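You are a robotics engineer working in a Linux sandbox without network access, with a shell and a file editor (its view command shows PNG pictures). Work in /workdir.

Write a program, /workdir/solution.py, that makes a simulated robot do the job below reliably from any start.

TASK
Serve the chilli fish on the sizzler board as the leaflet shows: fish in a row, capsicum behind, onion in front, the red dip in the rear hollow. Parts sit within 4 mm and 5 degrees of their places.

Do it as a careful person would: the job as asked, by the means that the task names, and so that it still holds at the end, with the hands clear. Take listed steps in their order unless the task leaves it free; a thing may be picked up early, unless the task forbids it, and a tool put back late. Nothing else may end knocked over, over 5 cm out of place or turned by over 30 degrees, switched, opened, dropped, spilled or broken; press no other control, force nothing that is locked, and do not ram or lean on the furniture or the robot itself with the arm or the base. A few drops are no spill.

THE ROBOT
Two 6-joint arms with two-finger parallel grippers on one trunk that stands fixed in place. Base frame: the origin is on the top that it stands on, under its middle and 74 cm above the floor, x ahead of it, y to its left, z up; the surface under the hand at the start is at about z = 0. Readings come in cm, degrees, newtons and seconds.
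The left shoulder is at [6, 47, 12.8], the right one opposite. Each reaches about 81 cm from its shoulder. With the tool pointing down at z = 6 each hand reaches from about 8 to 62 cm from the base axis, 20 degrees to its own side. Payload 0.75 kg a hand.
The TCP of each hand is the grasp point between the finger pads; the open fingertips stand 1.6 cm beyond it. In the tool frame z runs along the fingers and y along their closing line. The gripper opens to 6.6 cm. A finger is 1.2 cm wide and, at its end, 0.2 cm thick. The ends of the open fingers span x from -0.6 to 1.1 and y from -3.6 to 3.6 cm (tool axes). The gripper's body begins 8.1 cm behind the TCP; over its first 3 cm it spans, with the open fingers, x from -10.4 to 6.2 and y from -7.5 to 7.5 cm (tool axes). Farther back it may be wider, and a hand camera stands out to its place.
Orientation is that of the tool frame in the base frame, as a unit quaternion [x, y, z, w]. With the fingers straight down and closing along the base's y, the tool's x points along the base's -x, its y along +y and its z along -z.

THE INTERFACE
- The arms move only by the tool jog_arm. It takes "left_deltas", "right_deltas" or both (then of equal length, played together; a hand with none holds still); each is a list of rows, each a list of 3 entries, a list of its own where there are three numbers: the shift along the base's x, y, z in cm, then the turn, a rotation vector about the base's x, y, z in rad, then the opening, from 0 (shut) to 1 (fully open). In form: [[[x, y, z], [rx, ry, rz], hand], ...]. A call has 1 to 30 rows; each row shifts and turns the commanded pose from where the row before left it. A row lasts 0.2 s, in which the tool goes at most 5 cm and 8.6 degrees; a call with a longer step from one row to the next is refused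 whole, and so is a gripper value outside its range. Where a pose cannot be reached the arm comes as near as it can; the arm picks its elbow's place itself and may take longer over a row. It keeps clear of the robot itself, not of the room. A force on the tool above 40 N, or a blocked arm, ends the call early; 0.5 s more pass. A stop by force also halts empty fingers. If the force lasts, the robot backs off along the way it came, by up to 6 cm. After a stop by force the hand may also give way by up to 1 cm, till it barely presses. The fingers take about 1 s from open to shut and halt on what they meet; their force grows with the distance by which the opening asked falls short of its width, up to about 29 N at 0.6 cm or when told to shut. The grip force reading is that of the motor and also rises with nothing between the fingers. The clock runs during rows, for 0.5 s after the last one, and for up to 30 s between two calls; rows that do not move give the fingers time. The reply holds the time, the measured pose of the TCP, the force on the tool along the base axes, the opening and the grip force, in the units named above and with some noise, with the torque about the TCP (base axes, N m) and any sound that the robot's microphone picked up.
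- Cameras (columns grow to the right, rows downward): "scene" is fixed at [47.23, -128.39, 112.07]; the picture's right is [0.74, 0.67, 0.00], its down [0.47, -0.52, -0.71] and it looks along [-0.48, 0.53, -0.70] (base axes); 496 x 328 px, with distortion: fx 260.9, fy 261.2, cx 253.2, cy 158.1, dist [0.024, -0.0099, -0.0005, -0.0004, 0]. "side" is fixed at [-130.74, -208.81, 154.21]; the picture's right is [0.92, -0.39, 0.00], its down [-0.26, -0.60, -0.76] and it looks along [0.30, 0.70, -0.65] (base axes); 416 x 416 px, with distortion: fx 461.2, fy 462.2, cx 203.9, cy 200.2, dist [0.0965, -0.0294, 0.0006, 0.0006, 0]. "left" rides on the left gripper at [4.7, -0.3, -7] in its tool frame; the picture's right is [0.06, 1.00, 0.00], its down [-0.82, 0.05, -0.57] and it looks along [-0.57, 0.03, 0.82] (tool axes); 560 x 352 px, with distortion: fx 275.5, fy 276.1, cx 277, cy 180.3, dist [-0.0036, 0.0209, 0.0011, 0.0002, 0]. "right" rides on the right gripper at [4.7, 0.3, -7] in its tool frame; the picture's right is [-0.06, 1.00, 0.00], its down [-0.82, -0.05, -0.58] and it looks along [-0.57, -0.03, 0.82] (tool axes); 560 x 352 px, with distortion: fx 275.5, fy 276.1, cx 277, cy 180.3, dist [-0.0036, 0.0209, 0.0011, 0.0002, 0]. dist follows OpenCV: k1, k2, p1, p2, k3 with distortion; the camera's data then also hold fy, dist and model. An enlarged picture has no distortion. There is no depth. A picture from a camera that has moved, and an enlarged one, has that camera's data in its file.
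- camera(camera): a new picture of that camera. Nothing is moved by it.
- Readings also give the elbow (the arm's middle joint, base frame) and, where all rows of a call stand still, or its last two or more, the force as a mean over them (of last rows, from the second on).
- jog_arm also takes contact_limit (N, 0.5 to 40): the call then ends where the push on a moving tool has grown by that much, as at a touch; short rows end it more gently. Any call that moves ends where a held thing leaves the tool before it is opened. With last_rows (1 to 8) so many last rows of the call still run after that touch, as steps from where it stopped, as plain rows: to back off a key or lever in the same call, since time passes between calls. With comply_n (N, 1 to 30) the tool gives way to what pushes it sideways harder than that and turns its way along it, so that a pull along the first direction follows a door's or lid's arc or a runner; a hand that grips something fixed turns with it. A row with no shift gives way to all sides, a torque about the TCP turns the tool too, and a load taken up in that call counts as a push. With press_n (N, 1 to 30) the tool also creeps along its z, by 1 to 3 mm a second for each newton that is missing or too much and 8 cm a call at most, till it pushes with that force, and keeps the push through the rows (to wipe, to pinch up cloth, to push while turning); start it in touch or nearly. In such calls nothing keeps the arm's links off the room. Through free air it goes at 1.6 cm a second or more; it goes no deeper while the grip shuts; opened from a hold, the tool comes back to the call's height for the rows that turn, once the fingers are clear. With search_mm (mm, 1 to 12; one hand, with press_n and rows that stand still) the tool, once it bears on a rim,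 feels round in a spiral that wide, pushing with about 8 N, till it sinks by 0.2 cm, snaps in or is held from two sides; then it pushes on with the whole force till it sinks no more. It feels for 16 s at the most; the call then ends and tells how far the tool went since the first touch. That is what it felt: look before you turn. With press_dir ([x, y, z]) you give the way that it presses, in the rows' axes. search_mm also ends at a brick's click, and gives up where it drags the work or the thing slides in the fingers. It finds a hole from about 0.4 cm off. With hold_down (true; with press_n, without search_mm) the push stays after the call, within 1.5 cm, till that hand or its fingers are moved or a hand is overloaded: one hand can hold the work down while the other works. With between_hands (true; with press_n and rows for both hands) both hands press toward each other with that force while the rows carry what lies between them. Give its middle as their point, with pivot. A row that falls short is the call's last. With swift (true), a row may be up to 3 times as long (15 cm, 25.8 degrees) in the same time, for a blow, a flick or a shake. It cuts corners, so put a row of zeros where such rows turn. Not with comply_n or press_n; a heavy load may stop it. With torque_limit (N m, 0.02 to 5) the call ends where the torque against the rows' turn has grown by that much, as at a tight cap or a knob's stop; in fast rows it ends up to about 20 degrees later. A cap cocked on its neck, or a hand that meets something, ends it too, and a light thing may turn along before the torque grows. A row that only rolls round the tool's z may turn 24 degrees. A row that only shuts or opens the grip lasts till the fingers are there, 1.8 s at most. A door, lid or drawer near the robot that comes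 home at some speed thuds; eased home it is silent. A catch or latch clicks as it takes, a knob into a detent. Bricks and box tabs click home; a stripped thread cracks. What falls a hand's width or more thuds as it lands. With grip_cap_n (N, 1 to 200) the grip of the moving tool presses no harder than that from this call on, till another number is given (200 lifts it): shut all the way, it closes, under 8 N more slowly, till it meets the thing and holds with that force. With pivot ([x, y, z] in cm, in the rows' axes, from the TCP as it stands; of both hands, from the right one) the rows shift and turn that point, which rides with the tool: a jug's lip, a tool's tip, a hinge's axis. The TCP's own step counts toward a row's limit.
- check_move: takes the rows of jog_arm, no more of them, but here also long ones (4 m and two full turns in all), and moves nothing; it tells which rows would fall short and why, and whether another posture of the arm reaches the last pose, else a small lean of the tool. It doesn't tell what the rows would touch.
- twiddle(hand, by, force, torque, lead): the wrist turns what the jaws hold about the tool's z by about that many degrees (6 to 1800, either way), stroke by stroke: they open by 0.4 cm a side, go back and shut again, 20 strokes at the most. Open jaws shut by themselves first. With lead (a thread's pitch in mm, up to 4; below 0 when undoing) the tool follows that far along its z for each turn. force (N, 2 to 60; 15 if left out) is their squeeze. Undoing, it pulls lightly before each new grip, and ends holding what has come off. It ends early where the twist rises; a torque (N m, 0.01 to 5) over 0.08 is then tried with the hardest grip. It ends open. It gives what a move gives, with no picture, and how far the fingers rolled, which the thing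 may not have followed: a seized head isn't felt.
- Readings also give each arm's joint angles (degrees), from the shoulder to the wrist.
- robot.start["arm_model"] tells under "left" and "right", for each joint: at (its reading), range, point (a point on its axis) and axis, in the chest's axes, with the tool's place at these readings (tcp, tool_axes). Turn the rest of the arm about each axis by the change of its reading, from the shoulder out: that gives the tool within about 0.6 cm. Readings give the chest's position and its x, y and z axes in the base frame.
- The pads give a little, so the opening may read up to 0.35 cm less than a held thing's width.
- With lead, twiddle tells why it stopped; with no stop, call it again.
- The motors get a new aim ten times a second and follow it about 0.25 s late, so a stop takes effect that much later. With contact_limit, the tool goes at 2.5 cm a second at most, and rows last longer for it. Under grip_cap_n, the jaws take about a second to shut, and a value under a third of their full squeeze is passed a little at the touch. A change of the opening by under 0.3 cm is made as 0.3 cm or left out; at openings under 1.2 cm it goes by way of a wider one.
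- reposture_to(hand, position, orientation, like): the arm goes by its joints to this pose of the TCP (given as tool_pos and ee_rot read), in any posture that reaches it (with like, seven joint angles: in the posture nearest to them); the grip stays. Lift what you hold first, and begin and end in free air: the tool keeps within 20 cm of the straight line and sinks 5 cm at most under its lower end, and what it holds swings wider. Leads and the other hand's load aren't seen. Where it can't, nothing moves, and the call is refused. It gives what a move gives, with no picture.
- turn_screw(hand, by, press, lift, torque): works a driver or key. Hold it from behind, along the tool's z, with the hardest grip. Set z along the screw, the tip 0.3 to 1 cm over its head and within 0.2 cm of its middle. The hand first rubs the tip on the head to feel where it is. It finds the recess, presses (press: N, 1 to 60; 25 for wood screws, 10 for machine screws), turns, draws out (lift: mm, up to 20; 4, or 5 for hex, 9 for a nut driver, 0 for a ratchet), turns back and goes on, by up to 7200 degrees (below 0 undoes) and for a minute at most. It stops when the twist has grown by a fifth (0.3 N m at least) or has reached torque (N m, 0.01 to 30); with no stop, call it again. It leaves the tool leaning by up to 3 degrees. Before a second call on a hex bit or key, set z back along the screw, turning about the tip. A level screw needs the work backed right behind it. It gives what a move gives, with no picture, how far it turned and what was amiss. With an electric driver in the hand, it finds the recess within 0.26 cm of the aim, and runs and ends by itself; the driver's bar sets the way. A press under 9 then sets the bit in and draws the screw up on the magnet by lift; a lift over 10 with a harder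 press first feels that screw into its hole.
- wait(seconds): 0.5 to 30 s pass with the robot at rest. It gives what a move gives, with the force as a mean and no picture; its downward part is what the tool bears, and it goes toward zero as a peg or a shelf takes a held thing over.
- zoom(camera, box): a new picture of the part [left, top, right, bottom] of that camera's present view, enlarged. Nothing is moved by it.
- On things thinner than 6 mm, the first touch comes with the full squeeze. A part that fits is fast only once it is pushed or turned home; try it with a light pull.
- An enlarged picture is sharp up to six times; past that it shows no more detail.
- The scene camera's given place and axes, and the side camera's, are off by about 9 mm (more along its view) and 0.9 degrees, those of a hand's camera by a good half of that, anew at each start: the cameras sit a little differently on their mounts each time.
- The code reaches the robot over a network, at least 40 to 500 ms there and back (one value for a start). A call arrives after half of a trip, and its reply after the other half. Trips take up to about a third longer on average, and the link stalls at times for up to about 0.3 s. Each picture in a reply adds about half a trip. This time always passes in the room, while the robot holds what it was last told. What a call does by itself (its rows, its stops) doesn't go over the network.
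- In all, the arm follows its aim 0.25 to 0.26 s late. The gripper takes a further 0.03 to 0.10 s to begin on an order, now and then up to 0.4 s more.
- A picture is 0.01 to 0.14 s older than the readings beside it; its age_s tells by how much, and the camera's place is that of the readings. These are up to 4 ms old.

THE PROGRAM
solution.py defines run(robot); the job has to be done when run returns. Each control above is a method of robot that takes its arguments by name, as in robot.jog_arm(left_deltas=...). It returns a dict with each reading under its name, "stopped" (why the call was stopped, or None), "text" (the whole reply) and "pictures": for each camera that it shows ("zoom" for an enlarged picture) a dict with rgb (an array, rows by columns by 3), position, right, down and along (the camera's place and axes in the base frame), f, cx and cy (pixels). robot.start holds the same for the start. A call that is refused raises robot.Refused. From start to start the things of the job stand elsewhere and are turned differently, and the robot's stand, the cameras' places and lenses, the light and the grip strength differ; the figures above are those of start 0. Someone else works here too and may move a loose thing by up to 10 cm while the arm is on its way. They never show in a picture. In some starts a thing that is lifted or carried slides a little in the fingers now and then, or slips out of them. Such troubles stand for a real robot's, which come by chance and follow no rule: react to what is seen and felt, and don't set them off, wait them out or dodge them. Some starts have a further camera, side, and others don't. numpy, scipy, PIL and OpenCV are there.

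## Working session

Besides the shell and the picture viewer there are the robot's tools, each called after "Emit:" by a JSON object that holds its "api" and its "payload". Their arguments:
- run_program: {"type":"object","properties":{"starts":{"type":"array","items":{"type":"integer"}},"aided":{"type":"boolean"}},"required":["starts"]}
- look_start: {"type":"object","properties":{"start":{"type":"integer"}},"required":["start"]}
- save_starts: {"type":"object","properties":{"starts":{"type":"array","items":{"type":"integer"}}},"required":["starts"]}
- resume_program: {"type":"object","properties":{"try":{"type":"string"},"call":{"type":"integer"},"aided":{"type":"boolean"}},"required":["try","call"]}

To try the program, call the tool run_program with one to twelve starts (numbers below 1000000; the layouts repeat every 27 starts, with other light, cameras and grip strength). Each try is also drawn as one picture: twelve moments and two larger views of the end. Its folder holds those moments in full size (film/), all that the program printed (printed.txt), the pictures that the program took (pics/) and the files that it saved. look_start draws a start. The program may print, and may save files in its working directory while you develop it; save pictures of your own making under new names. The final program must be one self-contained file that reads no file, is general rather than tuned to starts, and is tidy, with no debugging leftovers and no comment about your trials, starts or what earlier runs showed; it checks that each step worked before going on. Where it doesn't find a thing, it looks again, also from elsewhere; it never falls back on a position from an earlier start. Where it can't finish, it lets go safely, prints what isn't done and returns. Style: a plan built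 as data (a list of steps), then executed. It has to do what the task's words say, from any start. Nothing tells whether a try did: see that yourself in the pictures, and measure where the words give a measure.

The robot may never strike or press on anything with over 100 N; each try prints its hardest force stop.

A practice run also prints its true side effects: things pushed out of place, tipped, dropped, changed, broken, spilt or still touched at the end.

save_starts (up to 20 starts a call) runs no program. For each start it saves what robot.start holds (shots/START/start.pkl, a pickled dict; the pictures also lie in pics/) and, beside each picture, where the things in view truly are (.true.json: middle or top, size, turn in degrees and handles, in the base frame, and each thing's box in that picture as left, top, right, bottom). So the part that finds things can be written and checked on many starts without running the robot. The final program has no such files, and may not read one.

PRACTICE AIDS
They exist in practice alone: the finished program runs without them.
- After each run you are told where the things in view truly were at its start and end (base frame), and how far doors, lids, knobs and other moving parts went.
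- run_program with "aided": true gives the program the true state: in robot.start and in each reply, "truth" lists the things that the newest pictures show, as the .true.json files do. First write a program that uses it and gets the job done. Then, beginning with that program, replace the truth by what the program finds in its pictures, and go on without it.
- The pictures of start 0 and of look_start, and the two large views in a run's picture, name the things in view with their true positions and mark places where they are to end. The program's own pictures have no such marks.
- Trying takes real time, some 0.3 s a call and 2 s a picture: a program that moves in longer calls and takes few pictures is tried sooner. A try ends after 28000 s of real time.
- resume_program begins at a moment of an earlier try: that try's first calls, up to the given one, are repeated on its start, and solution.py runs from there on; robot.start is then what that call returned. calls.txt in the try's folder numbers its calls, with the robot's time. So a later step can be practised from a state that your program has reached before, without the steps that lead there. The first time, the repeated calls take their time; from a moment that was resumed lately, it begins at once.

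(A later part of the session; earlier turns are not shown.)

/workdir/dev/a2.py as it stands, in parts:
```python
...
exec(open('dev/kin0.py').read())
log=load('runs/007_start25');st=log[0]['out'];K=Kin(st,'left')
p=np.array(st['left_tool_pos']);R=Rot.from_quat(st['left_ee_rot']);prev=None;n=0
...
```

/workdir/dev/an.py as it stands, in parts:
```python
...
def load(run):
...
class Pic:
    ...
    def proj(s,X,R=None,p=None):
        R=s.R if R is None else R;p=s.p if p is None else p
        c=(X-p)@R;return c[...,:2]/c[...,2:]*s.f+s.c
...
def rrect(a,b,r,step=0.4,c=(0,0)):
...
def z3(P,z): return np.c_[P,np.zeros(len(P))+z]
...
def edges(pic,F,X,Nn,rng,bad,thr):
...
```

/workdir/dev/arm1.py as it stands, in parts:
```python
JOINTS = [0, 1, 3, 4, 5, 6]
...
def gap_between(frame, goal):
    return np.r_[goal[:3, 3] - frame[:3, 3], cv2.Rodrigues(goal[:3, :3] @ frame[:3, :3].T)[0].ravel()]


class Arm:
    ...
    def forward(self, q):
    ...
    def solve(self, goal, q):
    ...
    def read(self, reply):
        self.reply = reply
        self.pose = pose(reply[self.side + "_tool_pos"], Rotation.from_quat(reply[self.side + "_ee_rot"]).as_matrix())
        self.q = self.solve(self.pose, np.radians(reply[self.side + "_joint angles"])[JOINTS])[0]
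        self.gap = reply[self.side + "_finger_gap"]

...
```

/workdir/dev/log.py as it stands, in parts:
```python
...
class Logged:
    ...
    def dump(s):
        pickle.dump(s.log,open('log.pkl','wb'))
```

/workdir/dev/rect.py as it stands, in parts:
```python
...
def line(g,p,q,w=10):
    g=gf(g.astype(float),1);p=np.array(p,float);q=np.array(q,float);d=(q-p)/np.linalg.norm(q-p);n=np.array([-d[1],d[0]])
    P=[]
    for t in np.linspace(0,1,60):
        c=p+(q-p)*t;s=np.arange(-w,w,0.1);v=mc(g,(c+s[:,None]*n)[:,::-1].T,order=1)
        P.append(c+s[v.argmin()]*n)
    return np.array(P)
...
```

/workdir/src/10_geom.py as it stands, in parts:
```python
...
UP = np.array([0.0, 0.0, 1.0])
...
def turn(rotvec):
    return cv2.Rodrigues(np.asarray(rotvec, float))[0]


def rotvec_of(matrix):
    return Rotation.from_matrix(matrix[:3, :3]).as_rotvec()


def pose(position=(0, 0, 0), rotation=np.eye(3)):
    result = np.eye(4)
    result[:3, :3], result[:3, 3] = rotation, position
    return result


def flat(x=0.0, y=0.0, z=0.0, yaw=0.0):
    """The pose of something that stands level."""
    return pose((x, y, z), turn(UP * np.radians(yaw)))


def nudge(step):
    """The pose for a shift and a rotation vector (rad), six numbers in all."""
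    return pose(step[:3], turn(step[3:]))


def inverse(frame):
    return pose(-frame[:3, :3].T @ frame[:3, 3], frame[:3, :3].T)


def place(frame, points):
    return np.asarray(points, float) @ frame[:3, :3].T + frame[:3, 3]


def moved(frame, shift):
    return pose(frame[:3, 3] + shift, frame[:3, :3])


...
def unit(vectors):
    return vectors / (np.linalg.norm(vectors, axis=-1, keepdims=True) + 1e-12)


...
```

View /workdir/pics/m.png

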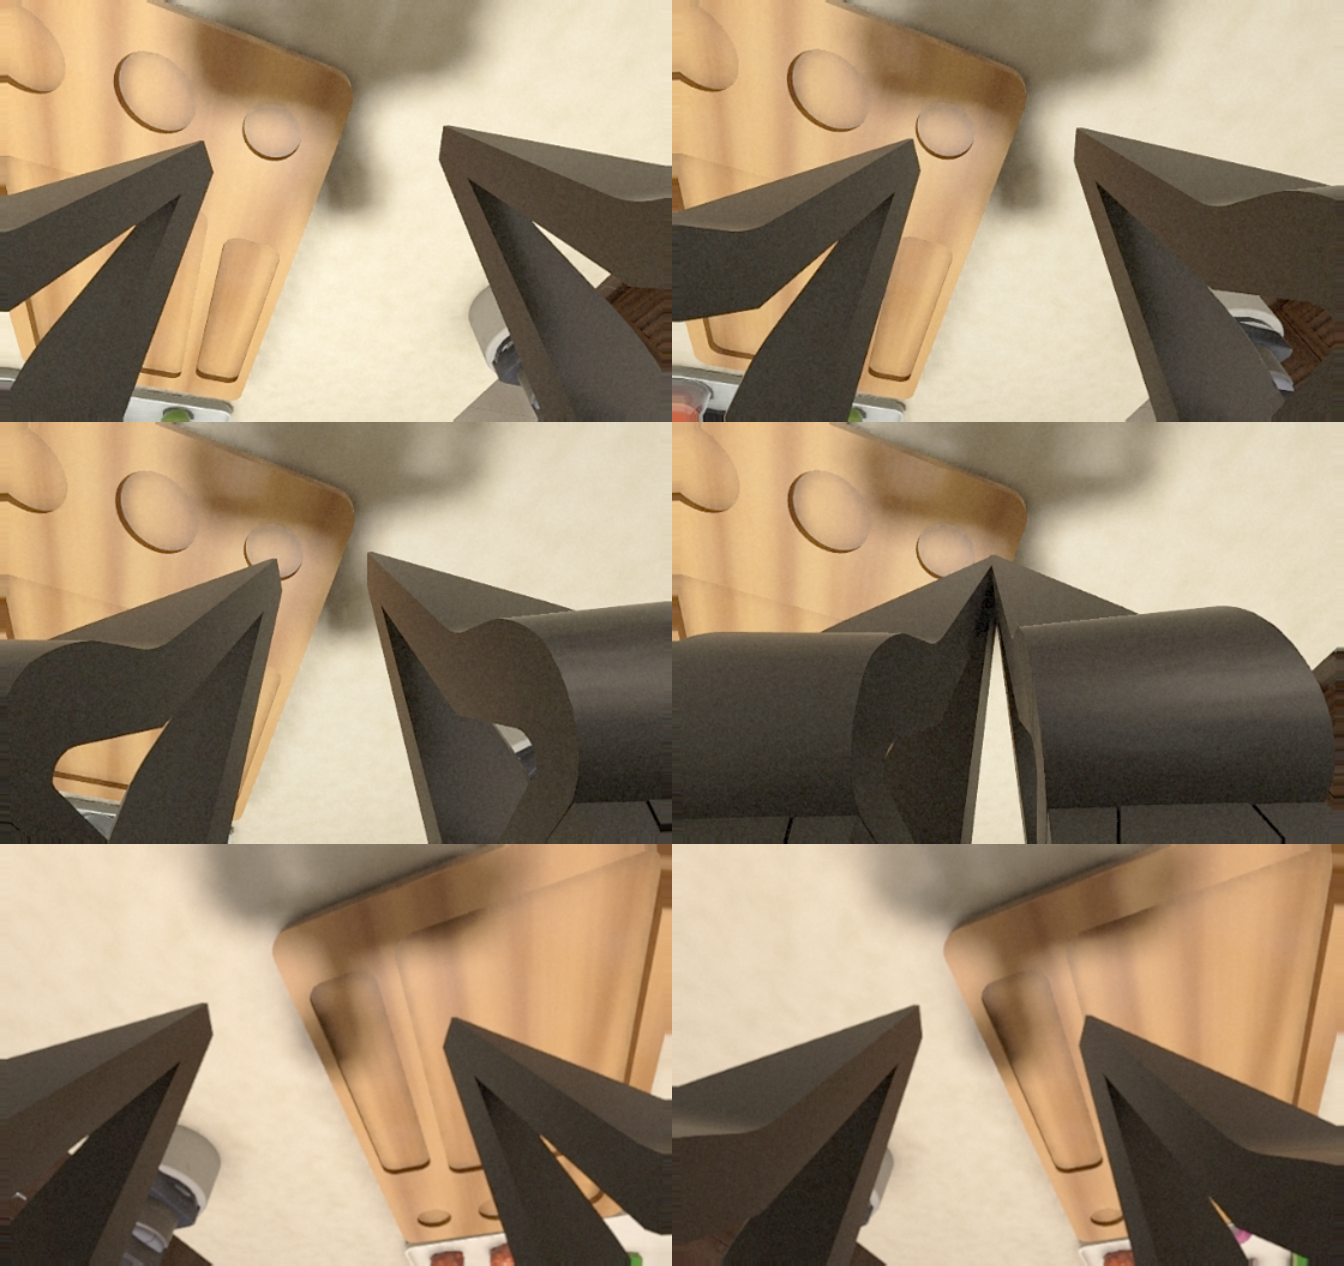

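```bash
cd /workdir; cat > dev/a4.py <<'E'
from an import *
exec(open('src/10_geom.py').read())
NOM={'left':pose([4.7,-.31,-7.03],Rotation.from_matrix(np.array([[.06,.998,0],[-.817,.049,-.575],[-.574,.035,.818]]).T).as_matrix()),
     'right':pose([4.7,.31,-7.03],Rotation.from_matrix(np.array([[-.06,.998,0],[-.817,-.049,-.575],[-.574,-.035,.818]]).T).as_matrix())}
groups=[];ms={'left':[],'right':[]}
for s in range(27):
    d=pickle.load(open(f'shots/{s}/start.pkl','rb'))
    for h in NOM:
        p=dict(d['pictures'][h],file=f'shots/{s}/pics/000_{h}.png');pic=Pic(p);pic.rgb=pic.rgb
        m=inverse(pose(d[h+'_tool_pos'],Rot.from_quat(d[h+'_ee_rot']).as_matrix()))@pose(pic.p,pic.R);ms[h].append(np.r_[m[:3,3],rotvec_of(m)])
        g=[(pic,6.6)]
        if s in(1,7,8,18):
            g+=[(Pic(e['out']['pictures'][h]),e['state'][h+'_finger_gap']) for e in load(f'runs/008_start{s}') if e['call']=='camera' and e['tag']=='finger' and e['kw']['camera']==h][:3]
        groups.append(dict(s=s,h=h,pics=g,x=np.zeros(6)))
for h in NOM: print(h,np.mean(ms[h],0),np.std(ms[h],0));NOM[h]=nudge(np.mean(ms[h],0))
F=np.array([[0.5+1.2,.1+1.2,1.6-3.5],[0.5,.1,1.6],[0.5,0,1.6],[-.6,0,1.6],[-.6-1.4,0.,1.6-6]])
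def pts(F,gap):
    X=[];T=[]
    for sg in(1,-1):
        V=(F+[0,gap/2,0])*[1,sg,1]
        for a,b,n,lo,hi in((0,1,20,0,.96),(2,3,6,.2,.8),(3,4,24,.03,1)):
            X.append(V[a]+np.linspace(lo,hi,n)[:,None]*(V[b]-V[a]));T.append(np.tile((V[b]-V[a])*sg,(n,1)))
    return np.vstack(X),np.vstack(T)
def pr(pic,M,X): return pic.proj(X,M[:3,:3],M[:3,3])
def search(pic,M,X,T,rng):
    uv=pr(pic,M,X);t=unit(pr(pic,M,X+T*.01)-uv);n=np.c_[-t[:,1],t[:,0]]
    s=np.arange(-rng,rng+.01,.25);S=uv[:,None]+s[None,:,None]*n[:,None]
    g=np.gradient(mc(pic.F,[S[...,1],S[...,0]],order=1,mode='nearest'),axis=1)*4*SG
    k=g.argmax(1);i=np.arange(len(k));w=np.clip(g-.6*g[i,k][:,None],0,None)*(abs(s-s[k][:,None])<3)
    ok=(g[i,k]>5)&(k>0)&(k<len(s)-1)&(uv>12).all(1)&(uv<[548,340]).all(1)
    return ok,uv+((w*s).sum(1)/(w.sum(1)+1e-9))[:,None]*n,n
SG=-1
# initial model from hand-read pixels of one picture
G=[g for g in groups if g['s']==1 and g['h']=='right'][0];pic=G['pics'][1][0]
def bk(u,v,d): return place(NOM['right'],np.array([(u-277)/275.5,(v-180.3)/275.5,1])*d)
print(bk(370,105,9.37),bk(366,133,9.62),bk(170,117,9.37),bk(177,143,9.62))
from scipy.sparse import lil_matrix
for g in groups:
    for pic,gap in g['pics']: pic.F=gf(np.minimum(pic.rgb.max(2),140).astype(float),1)
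def fitone(g,F,rng,x):
    obs=[]
    for pic,gap in g['pics']:
        X,T=pts(F,gap);ok,q,n=search(pic,NOM[g['h']]@nudge(x),X,T,rng);obs.append((pic,gap,ok,q,n))
    return obs
def res(g,obs,F,x):
    M=NOM[g['h']]@nudge(x)
    return np.concatenate([((pr(pic,M,pts(F,gap)[0])-q)*n).sum(1)[ok] for pic,gap,ok,q,n in obs]+[x/np.array([.3,.3,.3,.006,.006,.006])*.6])
def unpack(v):
    F=np.zeros((5,3));F[1]=[v[0],v[1],v[2]];F[2]=[v[0],0,v[2]];F[3]=[v[3],0,v[2]]
    F[0]=F[1]+[v[4],v[5],-3.5];F[4]=F[3]+[v[6],v[7],-6];return F
v=np.array([.5,.1,1.6,-.6,1.2,1.2,-1.4,0.])
# hand-read lines to start from
man=[(6.6,[(0,[(0,161),(170,117)],[(560,137),(370,105)]),(2,[(171,119),(177,143)],[(369,107),(366,133)]),(3,[(177,143),(103,351)],[(366,133),(452,351)])]),
     (2.5,[(0,[(42,180),(228,115)],[(478,157),(309,109)]),(3,[(234,141),(190,351)],[(306,137),(357,351)])])]
def r0(z):
    F=unpack(z[:8]);M=NOM['right']@nudge(z[8:]);r=[]
    for gap,ls in man:
        for a,l,rr in ls:
            for sg,P in((-1,l),(1,rr)):
                u=pr(pic,M,(F[[a,a+1]]+[0,gap/2,0])*[1,sg,1]);t=unit(u[1]-u[0]);r+=list((np.array(P)-u[0])@[-t[1],t[0]])
    return np.r_[r,z[8:]/[.3,.3,.3,.006,.006,.006],(z[2]-1.6)*20,(z[0]-z[3]-1.1)*5]
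z=least_squares(r0,np.r_[v,np.zeros(6)]).x;v=z[:8];print(z,abs(r0(z)).max());F=unpack(v)
X,T=pts(F,6.6);uv=pr(pic,NOM['right'],X);t=unit(pr(pic,NOM['right'],X+T*.01)-uv);print('n',np.c_[-t[:,1],t[:,0]][[5,35,55,85]],uv[[5,35,55,85]])
SG=1 if t[5,0]<0 else -1
rs=np.random.RandomState(0);cand=rs.randn(3000,3)*.4
for g in groups:
    pic=g['pics'][0][0];Fb=gf(pic.F,2);best=[]
    M=NOM[g['h']];uv=pr(pic,M,X);t=unit(pr(pic,M,X+T*.01)-uv);n=np.c_[-t[:,1],t[:,0]]*SG
    c=((X-M[:3,3])@M[:3,:3])[None]-cand[:,None];U=c[...,:2]/c[...,2:]*pic.f+pic.c
    sc=(mc(Fb,(U+4*n).T[::-1],order=1,mode='nearest')-mc(Fb,(U-4*n).T[::-1],order=1,mode='nearest')).sum(0)
    g['x']=np.r_[cand[sc.argmax()],0,0,0]
for rng in(8,5,3,3):
    obs=[fitone(g,F,rng,g['x']) for g in groups]
    for it in range(5):
        A=np.zeros((8,8));b=np.zeros(8);keep=[]
        for g,o in zip(groups,obs):
            z=np.r_[v,g['x']];f=lambda z:res(g,o,unpack(z[:8]),z[8:]);r=f(z)
            J=np.array([(f(z+e*1e-5)-r)/1e-5 for e in np.eye(14)]).T;w=1/(1+(r/(rng/5))**2);w[-6:]=1
            H=J.T@(J*w[:,None]);gr=J.T@(w*r);Hi=np.linalg.inv(H[8:,8:]);A+=H[:8,:8]-H[:8,8:]@Hi@H[8:,:8];b+=gr[:8]-H[:8,8:]@Hi@gr[8:];keep.append((Hi,H[8:,:8],gr[8:]));g['r']=r[:-6]
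        A[1,1]+=1e6;b[1]+=1e6*(v[1]-.1)
        dv=-np.linalg.solve(A,b);v=v+dv
        for g,(Hi,Hc,gr) in zip(groups,keep): g['x']=g['x']-Hi@(gr+Hc@dv)
    F=unpack(v);print(rng,v,np.median([np.median(abs(g['r'])) for g in groups]))
xs=np.array([g['x'] for g in groups]);xs[:,3:]=np.degrees(xs[:,3:]);print(F);print(xs.mean(0),xs.std(0),abs(xs).max(0))
print([(g['s'],len(g['r']),round(np.percentile(abs(g['r']),80),2)) for g in groups if np.percentile(abs(g['r']),80)>.4])
pickle.dump(({(g['s'],g['h']):NOM[g['h']]@nudge(g['x']) for g in groups},NOM,F),open('dev/mounts.pkl','wb'))
E
time python3 dev/a4.py
```

```text
left [ 4.741 -0.278 -7.006 -0.49  -0.461  1.46 ] [0.061 0.047 0.034 0.001 0.001 0.001]
right [ 4.738  0.288 -7.045 -0.469 -0.498  1.575] [0.039 0.036 0.017 0.002 0.001 0.001]
[1.26  3.246 2.093] [0.377 3.138 1.775] [ 1.337 -3.563  1.859] [ 0.49  -3.467  1.574]
[ 1.413  0.001  1.602  0.451  0.783  1.248 -2.416  0.63   0.236  0.039 -0.08   0.    -0.003  0.   ] 1.6505670552207832
n [[ 0.165 -0.986]
 [-0.922  0.386]
 [-0.265 -0.964]
 [ 0.947  0.321]] [[454.46  118.624]
 [400.692 200.588]
 [ 97.265 138.618]
 [159.092 211.741]]
8 [ 0.914  0.1    1.473 -0.072  0.701  1.559 -2.246  0.625] 0.14420922184205326
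5 [ 0.915  0.1    1.475 -0.073  0.682  1.613 -2.246  0.626] 0.13546429810904526
3 [ 0.916  0.1    1.472 -0.073  0.68   1.615 -2.246  0.626] 0.13228219273905578
3 [ 0.916  0.1    1.473 -0.073  0.68   1.615 -2.245  0.626] 0.13116333527723745
[[ 1.595  1.715 -2.027]
 [ 0.916  0.1    1.473]
 [ 0.916  0.     1.473]
 [-0.073  0.     1.473]
 [-2.318  0.626 -4.527]]
[-0.043 -0.004 -0.003 -0.009  0.003 -0.016] [0.301 0.34  0.517 0.348 0.399 0.383] [0.62  0.807 1.028 1.033 0.965 1.469]
[(15, 93, np.float64(0.41)), (25, 93, np.float64(0.44)), (26, 76, np.float64(0.42))]
real	0m9.156s
user	0m8.806s
sys	0m0.499s
```

```bash
cd /workdir; python3 - <<'E'
import cv2,numpy as np
ims=[]
for s in range(27):
    im=cv2.imread(f'shots/{s}/pics/000_right.png')[:230,60:500];im=cv2.resize(im,None,fx=.75,fy=.75,interpolation=cv2.INTER_AREA);cv2.putText(im,str(s),(3,14),0,.5,(0,255,255),1);ims.append(im)
ims.append(ims[0]*0)
cv2.imwrite('pics/m.png',np.vstack([np.hstack(ims[i:i+4]) for i in range(0,28,4)]))
E
```

```text
(no output)
```

View /workdir/pics/m.png

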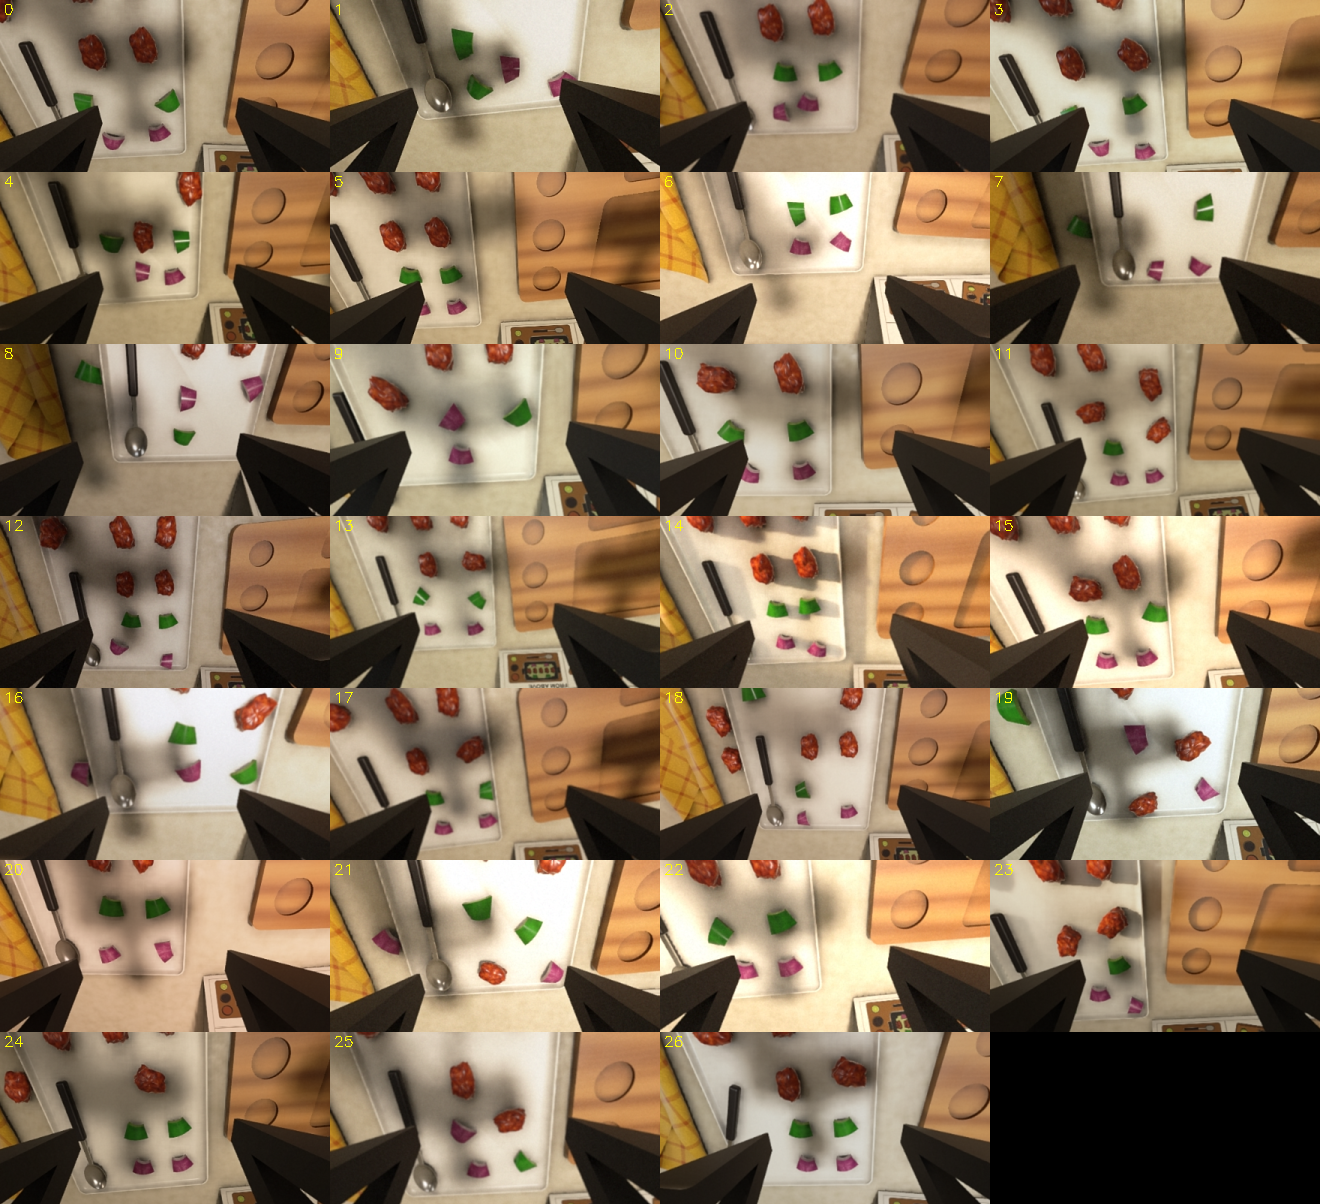

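```bash
cd /workdir; cat > dev/a5.py <<'E'
from an import *
import sys
exec(open('src/10_geom.py').read());exec(open('dev/arm1.py').read())
MT,NOM,FG=pickle.load(open('dev/mounts.pkl','rb'))
class Fake: pass
def fmask(pic,M,gap):
    m=np.zeros(pic.rgb.shape[:2],np.uint8)
    for sg in(1,-1):
        V=(FG+[0,gap/2,0])*[1,sg,1];u=pic.proj(V,M[:3,:3],M[:3,3])
        poly=np.array([u[1]+(u[0]-u[1])*9,u[1],u[2],u[3],u[3]+(u[4]-u[3])*9]);cv2.fillPoly(m,[np.int32(poly)],1)
    return cv2.dilate(m,np.ones((9,9)))>0
P,N=rrect(18.3,11,1.3,.5)
TR={1:(33.7,3.3,-92),7:(35.9,-1.6,-92),8:(30.1,-2.9,-92),18:(35,7.4,-88),25:(35.7,17,-88)}
def grav(arm,q):
    fr,p,a=arm.forward(q);com=[(p[1]+p[2])/2,(p[2]+p[4])/2,(p[4]+fr[:3,3])/2]
    t=np.zeros(6)
    for c,m,js in zip(com,(1,1,1),((1,),(1,2),(1,2,3,4))):
        for j in js: t[j]+=m*a[j]@np.cross(c-p[j],-UP)
    return t/50
for s in (25,1,7,8,18):
  log=load(f'runs/008_start{s}' if s!=25 else 'runs/007_start25');rb=Fake();rb.start=log[0]['out'];B=flat(*TR[s][:2],0,TR[s][2]);X0=place(B,z3(P,0));Nn=z3(N,0)@B[:3,:3].T
  for h in ('left','right'):
    arm=Arm(rb,h);E=[e for e in log if e['call']=='camera' and e['tag'] in('board','finger','tray') and e['kw']['camera']==h and e['state'][h+'_finger_gap']>6]
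    if not E: continue
    V=[]
    for e in E:
        pic=Pic(e['out']['pictures'][h]);pic.q=arm.solve(pose(pic.p,pic.R)@inverse(NOM[h]),np.radians(e['state'][h+'_joint angles'])[JOINTS])[0];pic.g=grav(arm,pic.q)
        c=gf(pic.rgb.astype(float),(1,1,0))+5;F=np.log(c[...,0]/c[...,2]);pic.bad=fmask(pic,MT[s,h],6.6)
        uv=pic.proj(place(B,z3(P*.7,2)));hi=np.nanpercentile(np.where(mc(pic.bad*1.,uv.T[::-1],order=0,cval=1)>0,np.nan,mc(F,uv.T[::-1],order=0)),30)
        pic.F=np.clip(F,0,hi-.1);V.append(pic)
    def cam(pic,x):
        q=pic.q+np.radians(x[:6])+np.radians(np.r_[0,x[6],x[7],x[8],x[8],0])*pic.g
        return moved(arm.forward(q)[0],x[9:12])@MT[s,h]@nudge(np.r_[x[12:15],np.radians(x[15:18])])
    x=np.zeros(18);sig=np.array([1.5]*6+[1,1,3,.1,.1,.1,.03,.03,.03,.1,.1,.1])
    for rng in(30,30,20,12,6,3,3):
        obs=[]
        for pic in V:
            C=cam(pic,x);pic.R,pic.p=C[:3,:3],C[:3,3];X=X0.copy();X[:,2]=np.where(((pic.p-X)*Nn).sum(1)>0,0,2)
            ok,q,n=edges(pic,pic.F,X,Nn,rng,pic.bad,.04);obs.append((X[ok],q[ok],n[ok]))
        def res(x):
            r=[]
            for pic,(X,q,n) in zip(V,obs):
                C=cam(pic,x);r.append(((pic.proj(X,C[:3,:3],C[:3,3])-q)*n).sum(1))
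            r=np.concatenate(r);k=max(rng/6,.6);return np.r_[np.sign(r)*k*np.sqrt(np.log1p((r/k)**2)),x/sig*2]
        x=least_squares(res,x,max_nfev=15).x
    print(s,h,'dq',x[:6].round(2),'sag',x[6:9].round(2),'base',x[9:12].round(2),'mnt',x[12:].round(2))
    out=[]
    for pic,(X,q,n) in zip(V,obs):
        C=cam(pic,x);r=((pic.proj(X,C[:3,:3],C[:3,3])-q)*n).sum(1);e=gap_between(arm.forward(pic.q)[0],C@inverse(MT[s,h]));out.append(np.r_[e[:3],np.degrees(e[3:]),np.percentile(abs(r),70) if len(r) else 0])
    out=np.array(out);print('    tool err mean',out[:,:6].mean(0).round(2),'sd',out[:,:6].std(0).round(2),'px',out[:,6].round(1))
E
time python3 dev/a5.py 2>&1 | grep -v -i warn
```

```text
  return _nanquantile_unchecked(
25 left dq [ 0.34 -0.26  0.31 -0.54 -0.91 -0.28] sag [ 0.07 -0.1  -0.35] base [-0.19  0.05 -0.08] mnt [ 0.   -0.    0.    0.   -0.03 -0.02]
    tool err mean [-0.09 -0.14 -0.1  -0.26 -0.96 -0.59] sd [0.02 0.03 0.03 0.12 0.07 0.14] px [0.3 0.6 0.6 0.3 0.3 0.4 0.3 0.4 0.4 0.3 0.6 0.4 0.4 0.5 1.4 0.4 0.5]
1 left dq [-1.08 -0.59  0.27  3.24  0.25 -3.73] sag [ 0.2  -0.25 -0.35] base [ 0.05  0.09 -0.06] mnt [-0.   -0.    0.   -0.1  -0.08 -0.03]
    tool err mean [-0.17 -0.03  0.2  -2.35  1.88 -2.83] sd [0.1  0.21 0.08 0.94 1.12 0.67] px [1.2 0.5 0.3 0.5 0.3 0.4 0.5 0.3 0. ]
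1 right dq [ 0.18  0.75 -0.65 -1.21 -0.07  4.05] sag [-0.15  0.56  1.22] base [0.03 0.2  0.08] mnt [ 0.01  0.02  0.01 -0.04  0.02  0.03]
    tool err mean [ 0.32  0.13 -0.24 -1.11 -0.55 -3.95] sd [0.03 0.08 0.04 0.58 0.51 0.21] px [1.1 0.4 0.5 0.2 0.7 1.2 0.4]
7 left dq [-0.7   0.15  0.22  1.6   0.28 -2.88] sag [-0.3   0.35  0.76] base [ 0.04 -0.06  0.02] mnt [-0.01  0.03  0.02 -0.17 -0.06 -0.02]
    tool err mean [-0.1   0.1   0.1  -1.06  1.12 -2.28] sd [0.11 0.17 0.13 0.65 0.51 0.26] px [0.3 0.3 0.3 0.3 0.6 1.5 0. ]
7 right dq [-0.83  0.37 -0.51  2.07  0.87 -2.71] sag [-0.08 -0.02 -0.25] base [ 0.05 -0.08 -0.03] mnt [ 0.01  0.    0.   -0.06  0.09  0.04]
    tool err mean [-0.02 -0.09  0.11  1.16  1.64  2.08] sd [0.06 0.14 0.05 0.75 0.52 0.41] px [0.3 0.3 0.2 0.4 0.2 0.4 0.4 0.2]
8 left dq [-0.24  0.16  0.1   0.45 -0.   -1.36] sag [-0.19  0.29  0.07] base [ 0.1  -0.    0.05] mnt [-0.01  0.02  0.01  0.01 -0.07 -0.03]
    tool err mean [ 0.06  0.09  0.01 -0.26  0.4  -1.13] sd [0.05 0.06 0.06 0.29 0.19 0.05] px [0.9 0.3 0.7 0.3 0.3 0.8 0. ]
8 right dq [-1.84 -0.62  0.22  3.98  1.9  -5.31] sag [ 0.12 -0.06 -0.14] base [ 0.13 -0.09 -0.09] mnt [ 0.    0.01  0.01 -0.09  0.07  0.02]
    tool err mean [-0.15 -0.65  0.29  1.58  3.72  3.9 ] sd [0.27 0.33 0.1  1.49 1.07 0.76] px [0.4 0.3 0.6 0.3 0.7 0.3 0.4 0.6 0.3 1.1 0.3]
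18 left dq [-0.48  0.53 -1.37  0.35  1.96 -2.45] sag [-0.08  0.83 -0.96] base [ 0.18 -0.13 -0.04] mnt [ 0.02  0.04  0.03 -0.25 -0.02 -0.02]
    tool err mean [ 0.13  0.29  0.05  0.64  1.25 -2.  ] sd [0.13 0.15 0.08 0.73 0.37 0.22] px [0.5 0.4 0.4 0.2 1.  0.4 0.5 0.3 0.5 0.3 1.4 0. ]
18 right dq [ 0.91  0.32  0.03 -3.33  0.02 -1.39] sag [-0.01  0.07  0.19] base [-0.05  0.11  0.04] mnt [ 0.01  0.   -0.    0.07  0.01 -0.01]
    tool err mean [ 0.24 -0.22 -0.29 -2.39 -1.94  2.17] sd [0.09 0.14 0.06 0.36 0.74 0.61] px [0.4 0.7 0.5 0.3]
real	0m18.731s
user	0m32.461s
sys	0m0.271s
```

```bash
cd /workdir; cat > dev/a6.py <<'E'
from an import *
from PIL import Image,ImageDraw
W=700;im=Image.new('RGB',(2*W,W),'white');D=ImageDraw.Draw(im)
col={'fish':'red','capsicum':'green','onion':'purple','board':'orange','food tray':'gray','lime':'lime','chilli dip':'magenta','soy':'black'}
def pt(u,v,c,k):
    x=k*W+(u+1.3)/3.6*W;y=W-(v+2.3)/3.6*W;D.ellipse([x-1,y-1,x+1,y+1],fill=c)
for k in(0,1):
  for t in np.arange(-2,2.4,.5):
    D.line([k*W+(t+1.3)/3.6*W,0,k*W+(t+1.3)/3.6*W,W],fill='#ddd');D.text((k*W+(t+1.3)/3.6*W,0),str(t),fill='black');D.line([k*W,W-(t+2.3)/3.6*W,k*W+W,W-(t+2.3)/3.6*W],fill='#ddd');D.text((k*W,W-(t+2.3)/3.6*W),str(t),fill='black')
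rs=np.random.RandomState(0);ws=[]
for s in range(27):
  for h in('left','right'):
    rgb=gf(cv2.imread(f'shots/{s}/pics/000_{h}.png')[...,::-1].astype(float),(1,1,0))+6
    u=np.log(rgb[...,0]/rgb[...,1]);v=np.log(rgb[...,2]/rgb[...,1])
    m=(rgb.min(2)>70)&(rgb.max(2)<245)&(abs(u-.07)<.2)&(abs(v+.15)<.25);w=np.median(u[m]),np.median(v[m]);ws.append(w)
    for t in json.load(open(f'shots/{s}/pics/000_{h}.true.json'))['things']:
        c=[c for n,c in col.items() if n in t['name']]
        if not c or 'box' not in t: continue
        a,b,cc,d=t['box']
        if c[0] in('orange','gray'): a,b,cc,d=max(a,0),max(b,0),min(cc,559),min(d,115)
        if a<0 or b<0 or cc>559 or d>(115 if abs((a+cc)/2-277)>70 else 300) or d-b<8: continue
        for i in range(40 if c[0] in('orange','lime','black','magenta') else 14):
            x=int((a+cc)/2+(cc-a)*rs.uniform(-.25,.25));y=int((b+d)/2+(d-b)*rs.uniform(-.25,.25));pt(u[y,x],v[y,x],c[0],0);pt(u[y,x]-w[0],v[y,x]-w[1],c[0],1)
print(np.mean(ws,0),np.std(ws,0),np.min(ws,0),np.max(ws,0));im.save('pics/m.png')
E
python3 dev/a6.py
```

```text
[ 0.096 -0.183] [0.03  0.032] [ 0.032 -0.273] [ 0.188 -0.107]
```

View /workdir/pics/m.png

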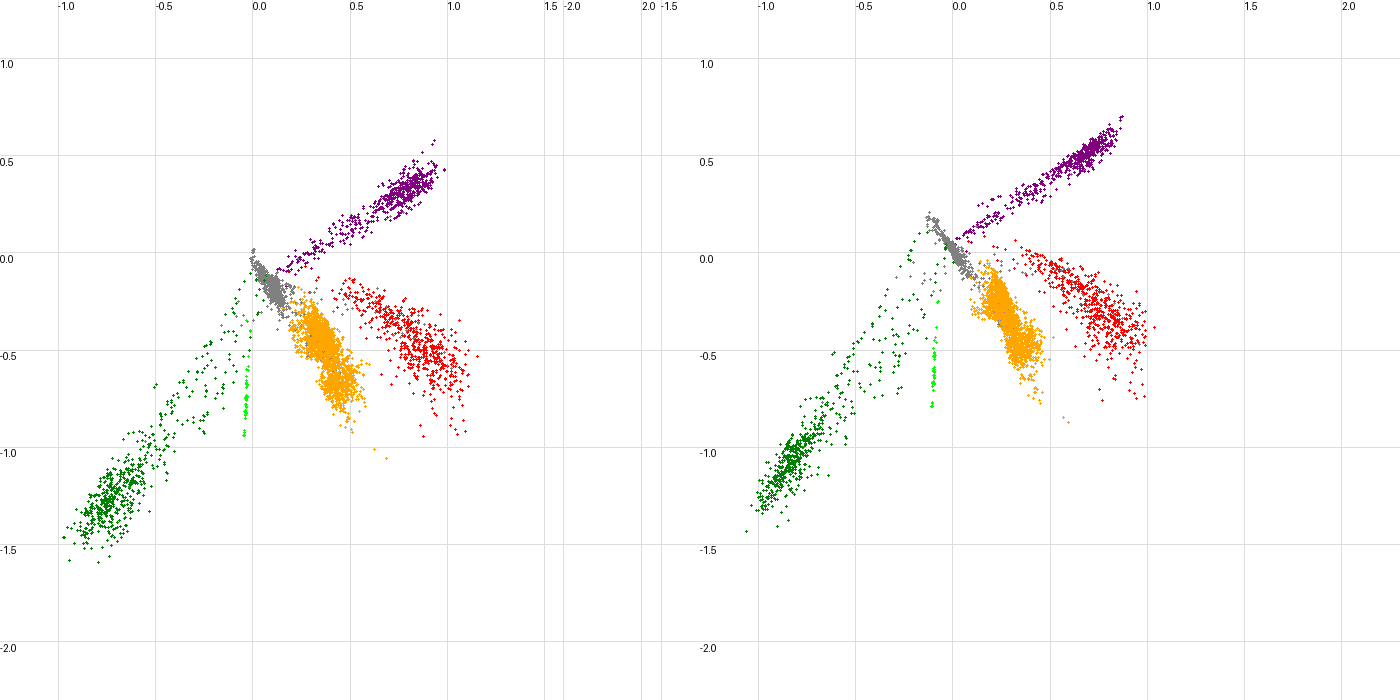

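```bash
cd /workdir; cat > dev/a7.py <<'E'
from an import *
exec(open('src/10_geom.py').read());exec(open('dev/arm1.py').read())
class Fake: pass
log=load('runs/008_start8');rb=Fake();rb.start=log[0]['out'];h='left';arm=Arm(rb,h);C=arm.pose.copy();t=0;n=0
for e in log[1:]:
    if e['call']!='jog_arm': continue
    dt=e['out']['t']-t;t=e['out']['t']
    if h+'_deltas' not in e['kw']: continue
    rows=e['kw'][h+'_deltas']
    for r in rows: C=pose(C[:3,3]+r[0],turn(r[1])@C[:3,:3])
    arm.read(e['out']);qc=arm.solve(C,arm.q)[0];n+=1
    if n<36: print(e['tag'],len(rows),'dt %.1f'%dt,np.degrees(qc-arm.q).round(2),[l for l in e['out']['text'].split('\n') if not l.startswith(('left','right','chest','t:'))])
E
python3 dev/a7.py
```

```text
None 14 dt 3.5 [ 0.74 -0.28  1.69 -0.79 -0.98  0.82] []
finger 20 dt 4.7 [ 0.9   0.4   0.94 -1.54 -3.    0.64] []
finger 2 dt 1.1 [ 0.87  0.28  1.13 -1.54 -3.08  0.62] []
finger 2 dt 1.4 [ 0.86  0.28  1.19 -1.53 -3.02  1.02] []
finger 2 dt 1.6 [ 0.78  0.1   1.35 -1.41 -2.9   0.97] []
finger 2 dt 1.7 [ 0.77  0.05  1.44 -1.41 -2.93  0.96] []
finger 2 dt 2.1 [ 0.78 -0.01  1.57 -1.29 -3.02  1.04] []
board 10 dt 2.7 [ 0.75  0.33  0.49 -1.47 -0.99  0.67] []
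board 7 dt 2.3 [ 0.42 -1.88  1.52 -1.44 -2.11  0.36] []
board 11 dt 3.0 [ 0.5   1.78 -2.21 -0.87  1.05  0.61] []
board 24 dt 5.7 [-0.77 -2.93  2.76  2.15 -2.97 -0.79] []
fine 18 dt 4.5 [ 0.11 -0.31 -0.27 -0.1  -0.27 -0.16] []
fine 1 dt 0.8 [ 0.41 -0.23 -0.41 -0.41 -0.41  0.58] []
fine 1 dt 0.9 [ 0.4   1.9  -1.6  -0.34  0.11  0.43] []
fine 1 dt 0.8 [ 0.34  1.83 -1.54 -0.11  0.34  0.16] []
fine 1 dt 0.8 [ 0.13  0.11 -0.69  0.05  0.22  0.03] []
fine 1 dt 0.9 [ 0.04 -0.14 -0.64  0.08 -0.11 -0.08] []
fine 4 dt 1.5 [ 0.12  2.14 -0.96 -0.16 -0.03  0.1 ] []
fine 1 dt 0.8 [ 0.29  2.01 -1.75 -0.23  0.1   0.37] []
fine 1 dt 0.9 [ 0.34  0.09 -1.39 -0.37  0.13  0.6 ] []
fine 1 dt 0.8 [ 0.21  0.02 -0.72  0.08  0.05  0.41] []
fine 1 dt 0.9 [-0.05 -0.01 -0.63  0.52 -0.16 -0.26] []
fine 1 dt 0.9 [ 0.08  2.09 -1.84  0.01  0.35 -0.15] []
fine 1 dt 0.8 [ 0.31  1.97 -1.63 -0.51  0.36  0.25] []
fine 1 dt 0.8 [ 0.27  0.07 -0.86 -0.16  0.27  0.19] []
fine 1 dt 0.9 [ 0.12 -0.02 -0.83  0.07  0.09 -0.  ] []
fine 1 dt 0.8 [ 0.09 -0.01 -0.84 -0.1   0.1   0.05] []
fine 1 dt 0.9 [ 0.18  0.47 -0.99 -0.34  0.29  0.38] []
fine 1 dt 0.9 [ 0.08  0.02 -0.85 -0.2   0.52  0.52] []
fine 1 dt 0.8 [ 0.12  1.14 -1.25  0.03  0.65  0.37] []
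fine 1 dt 0.9 [ 0.26  1.86 -1.45  0.13  0.09 -0.02] []
fine 1 dt 0.8 [ 0.33  1.15 -0.55  0.06 -0.33  0.17] []
fine 1 dt 0.8 [ 0.34  1.43 -0.47 -0.08 -0.39  0.44] []
fine 1 dt 0.9 [ 0.23  1.93 -0.98 -0.05  0.21  0.43] []
fine 1 dt 0.8 [-0.03  1.96 -1.73  0.14  0.39  0.06] []
```

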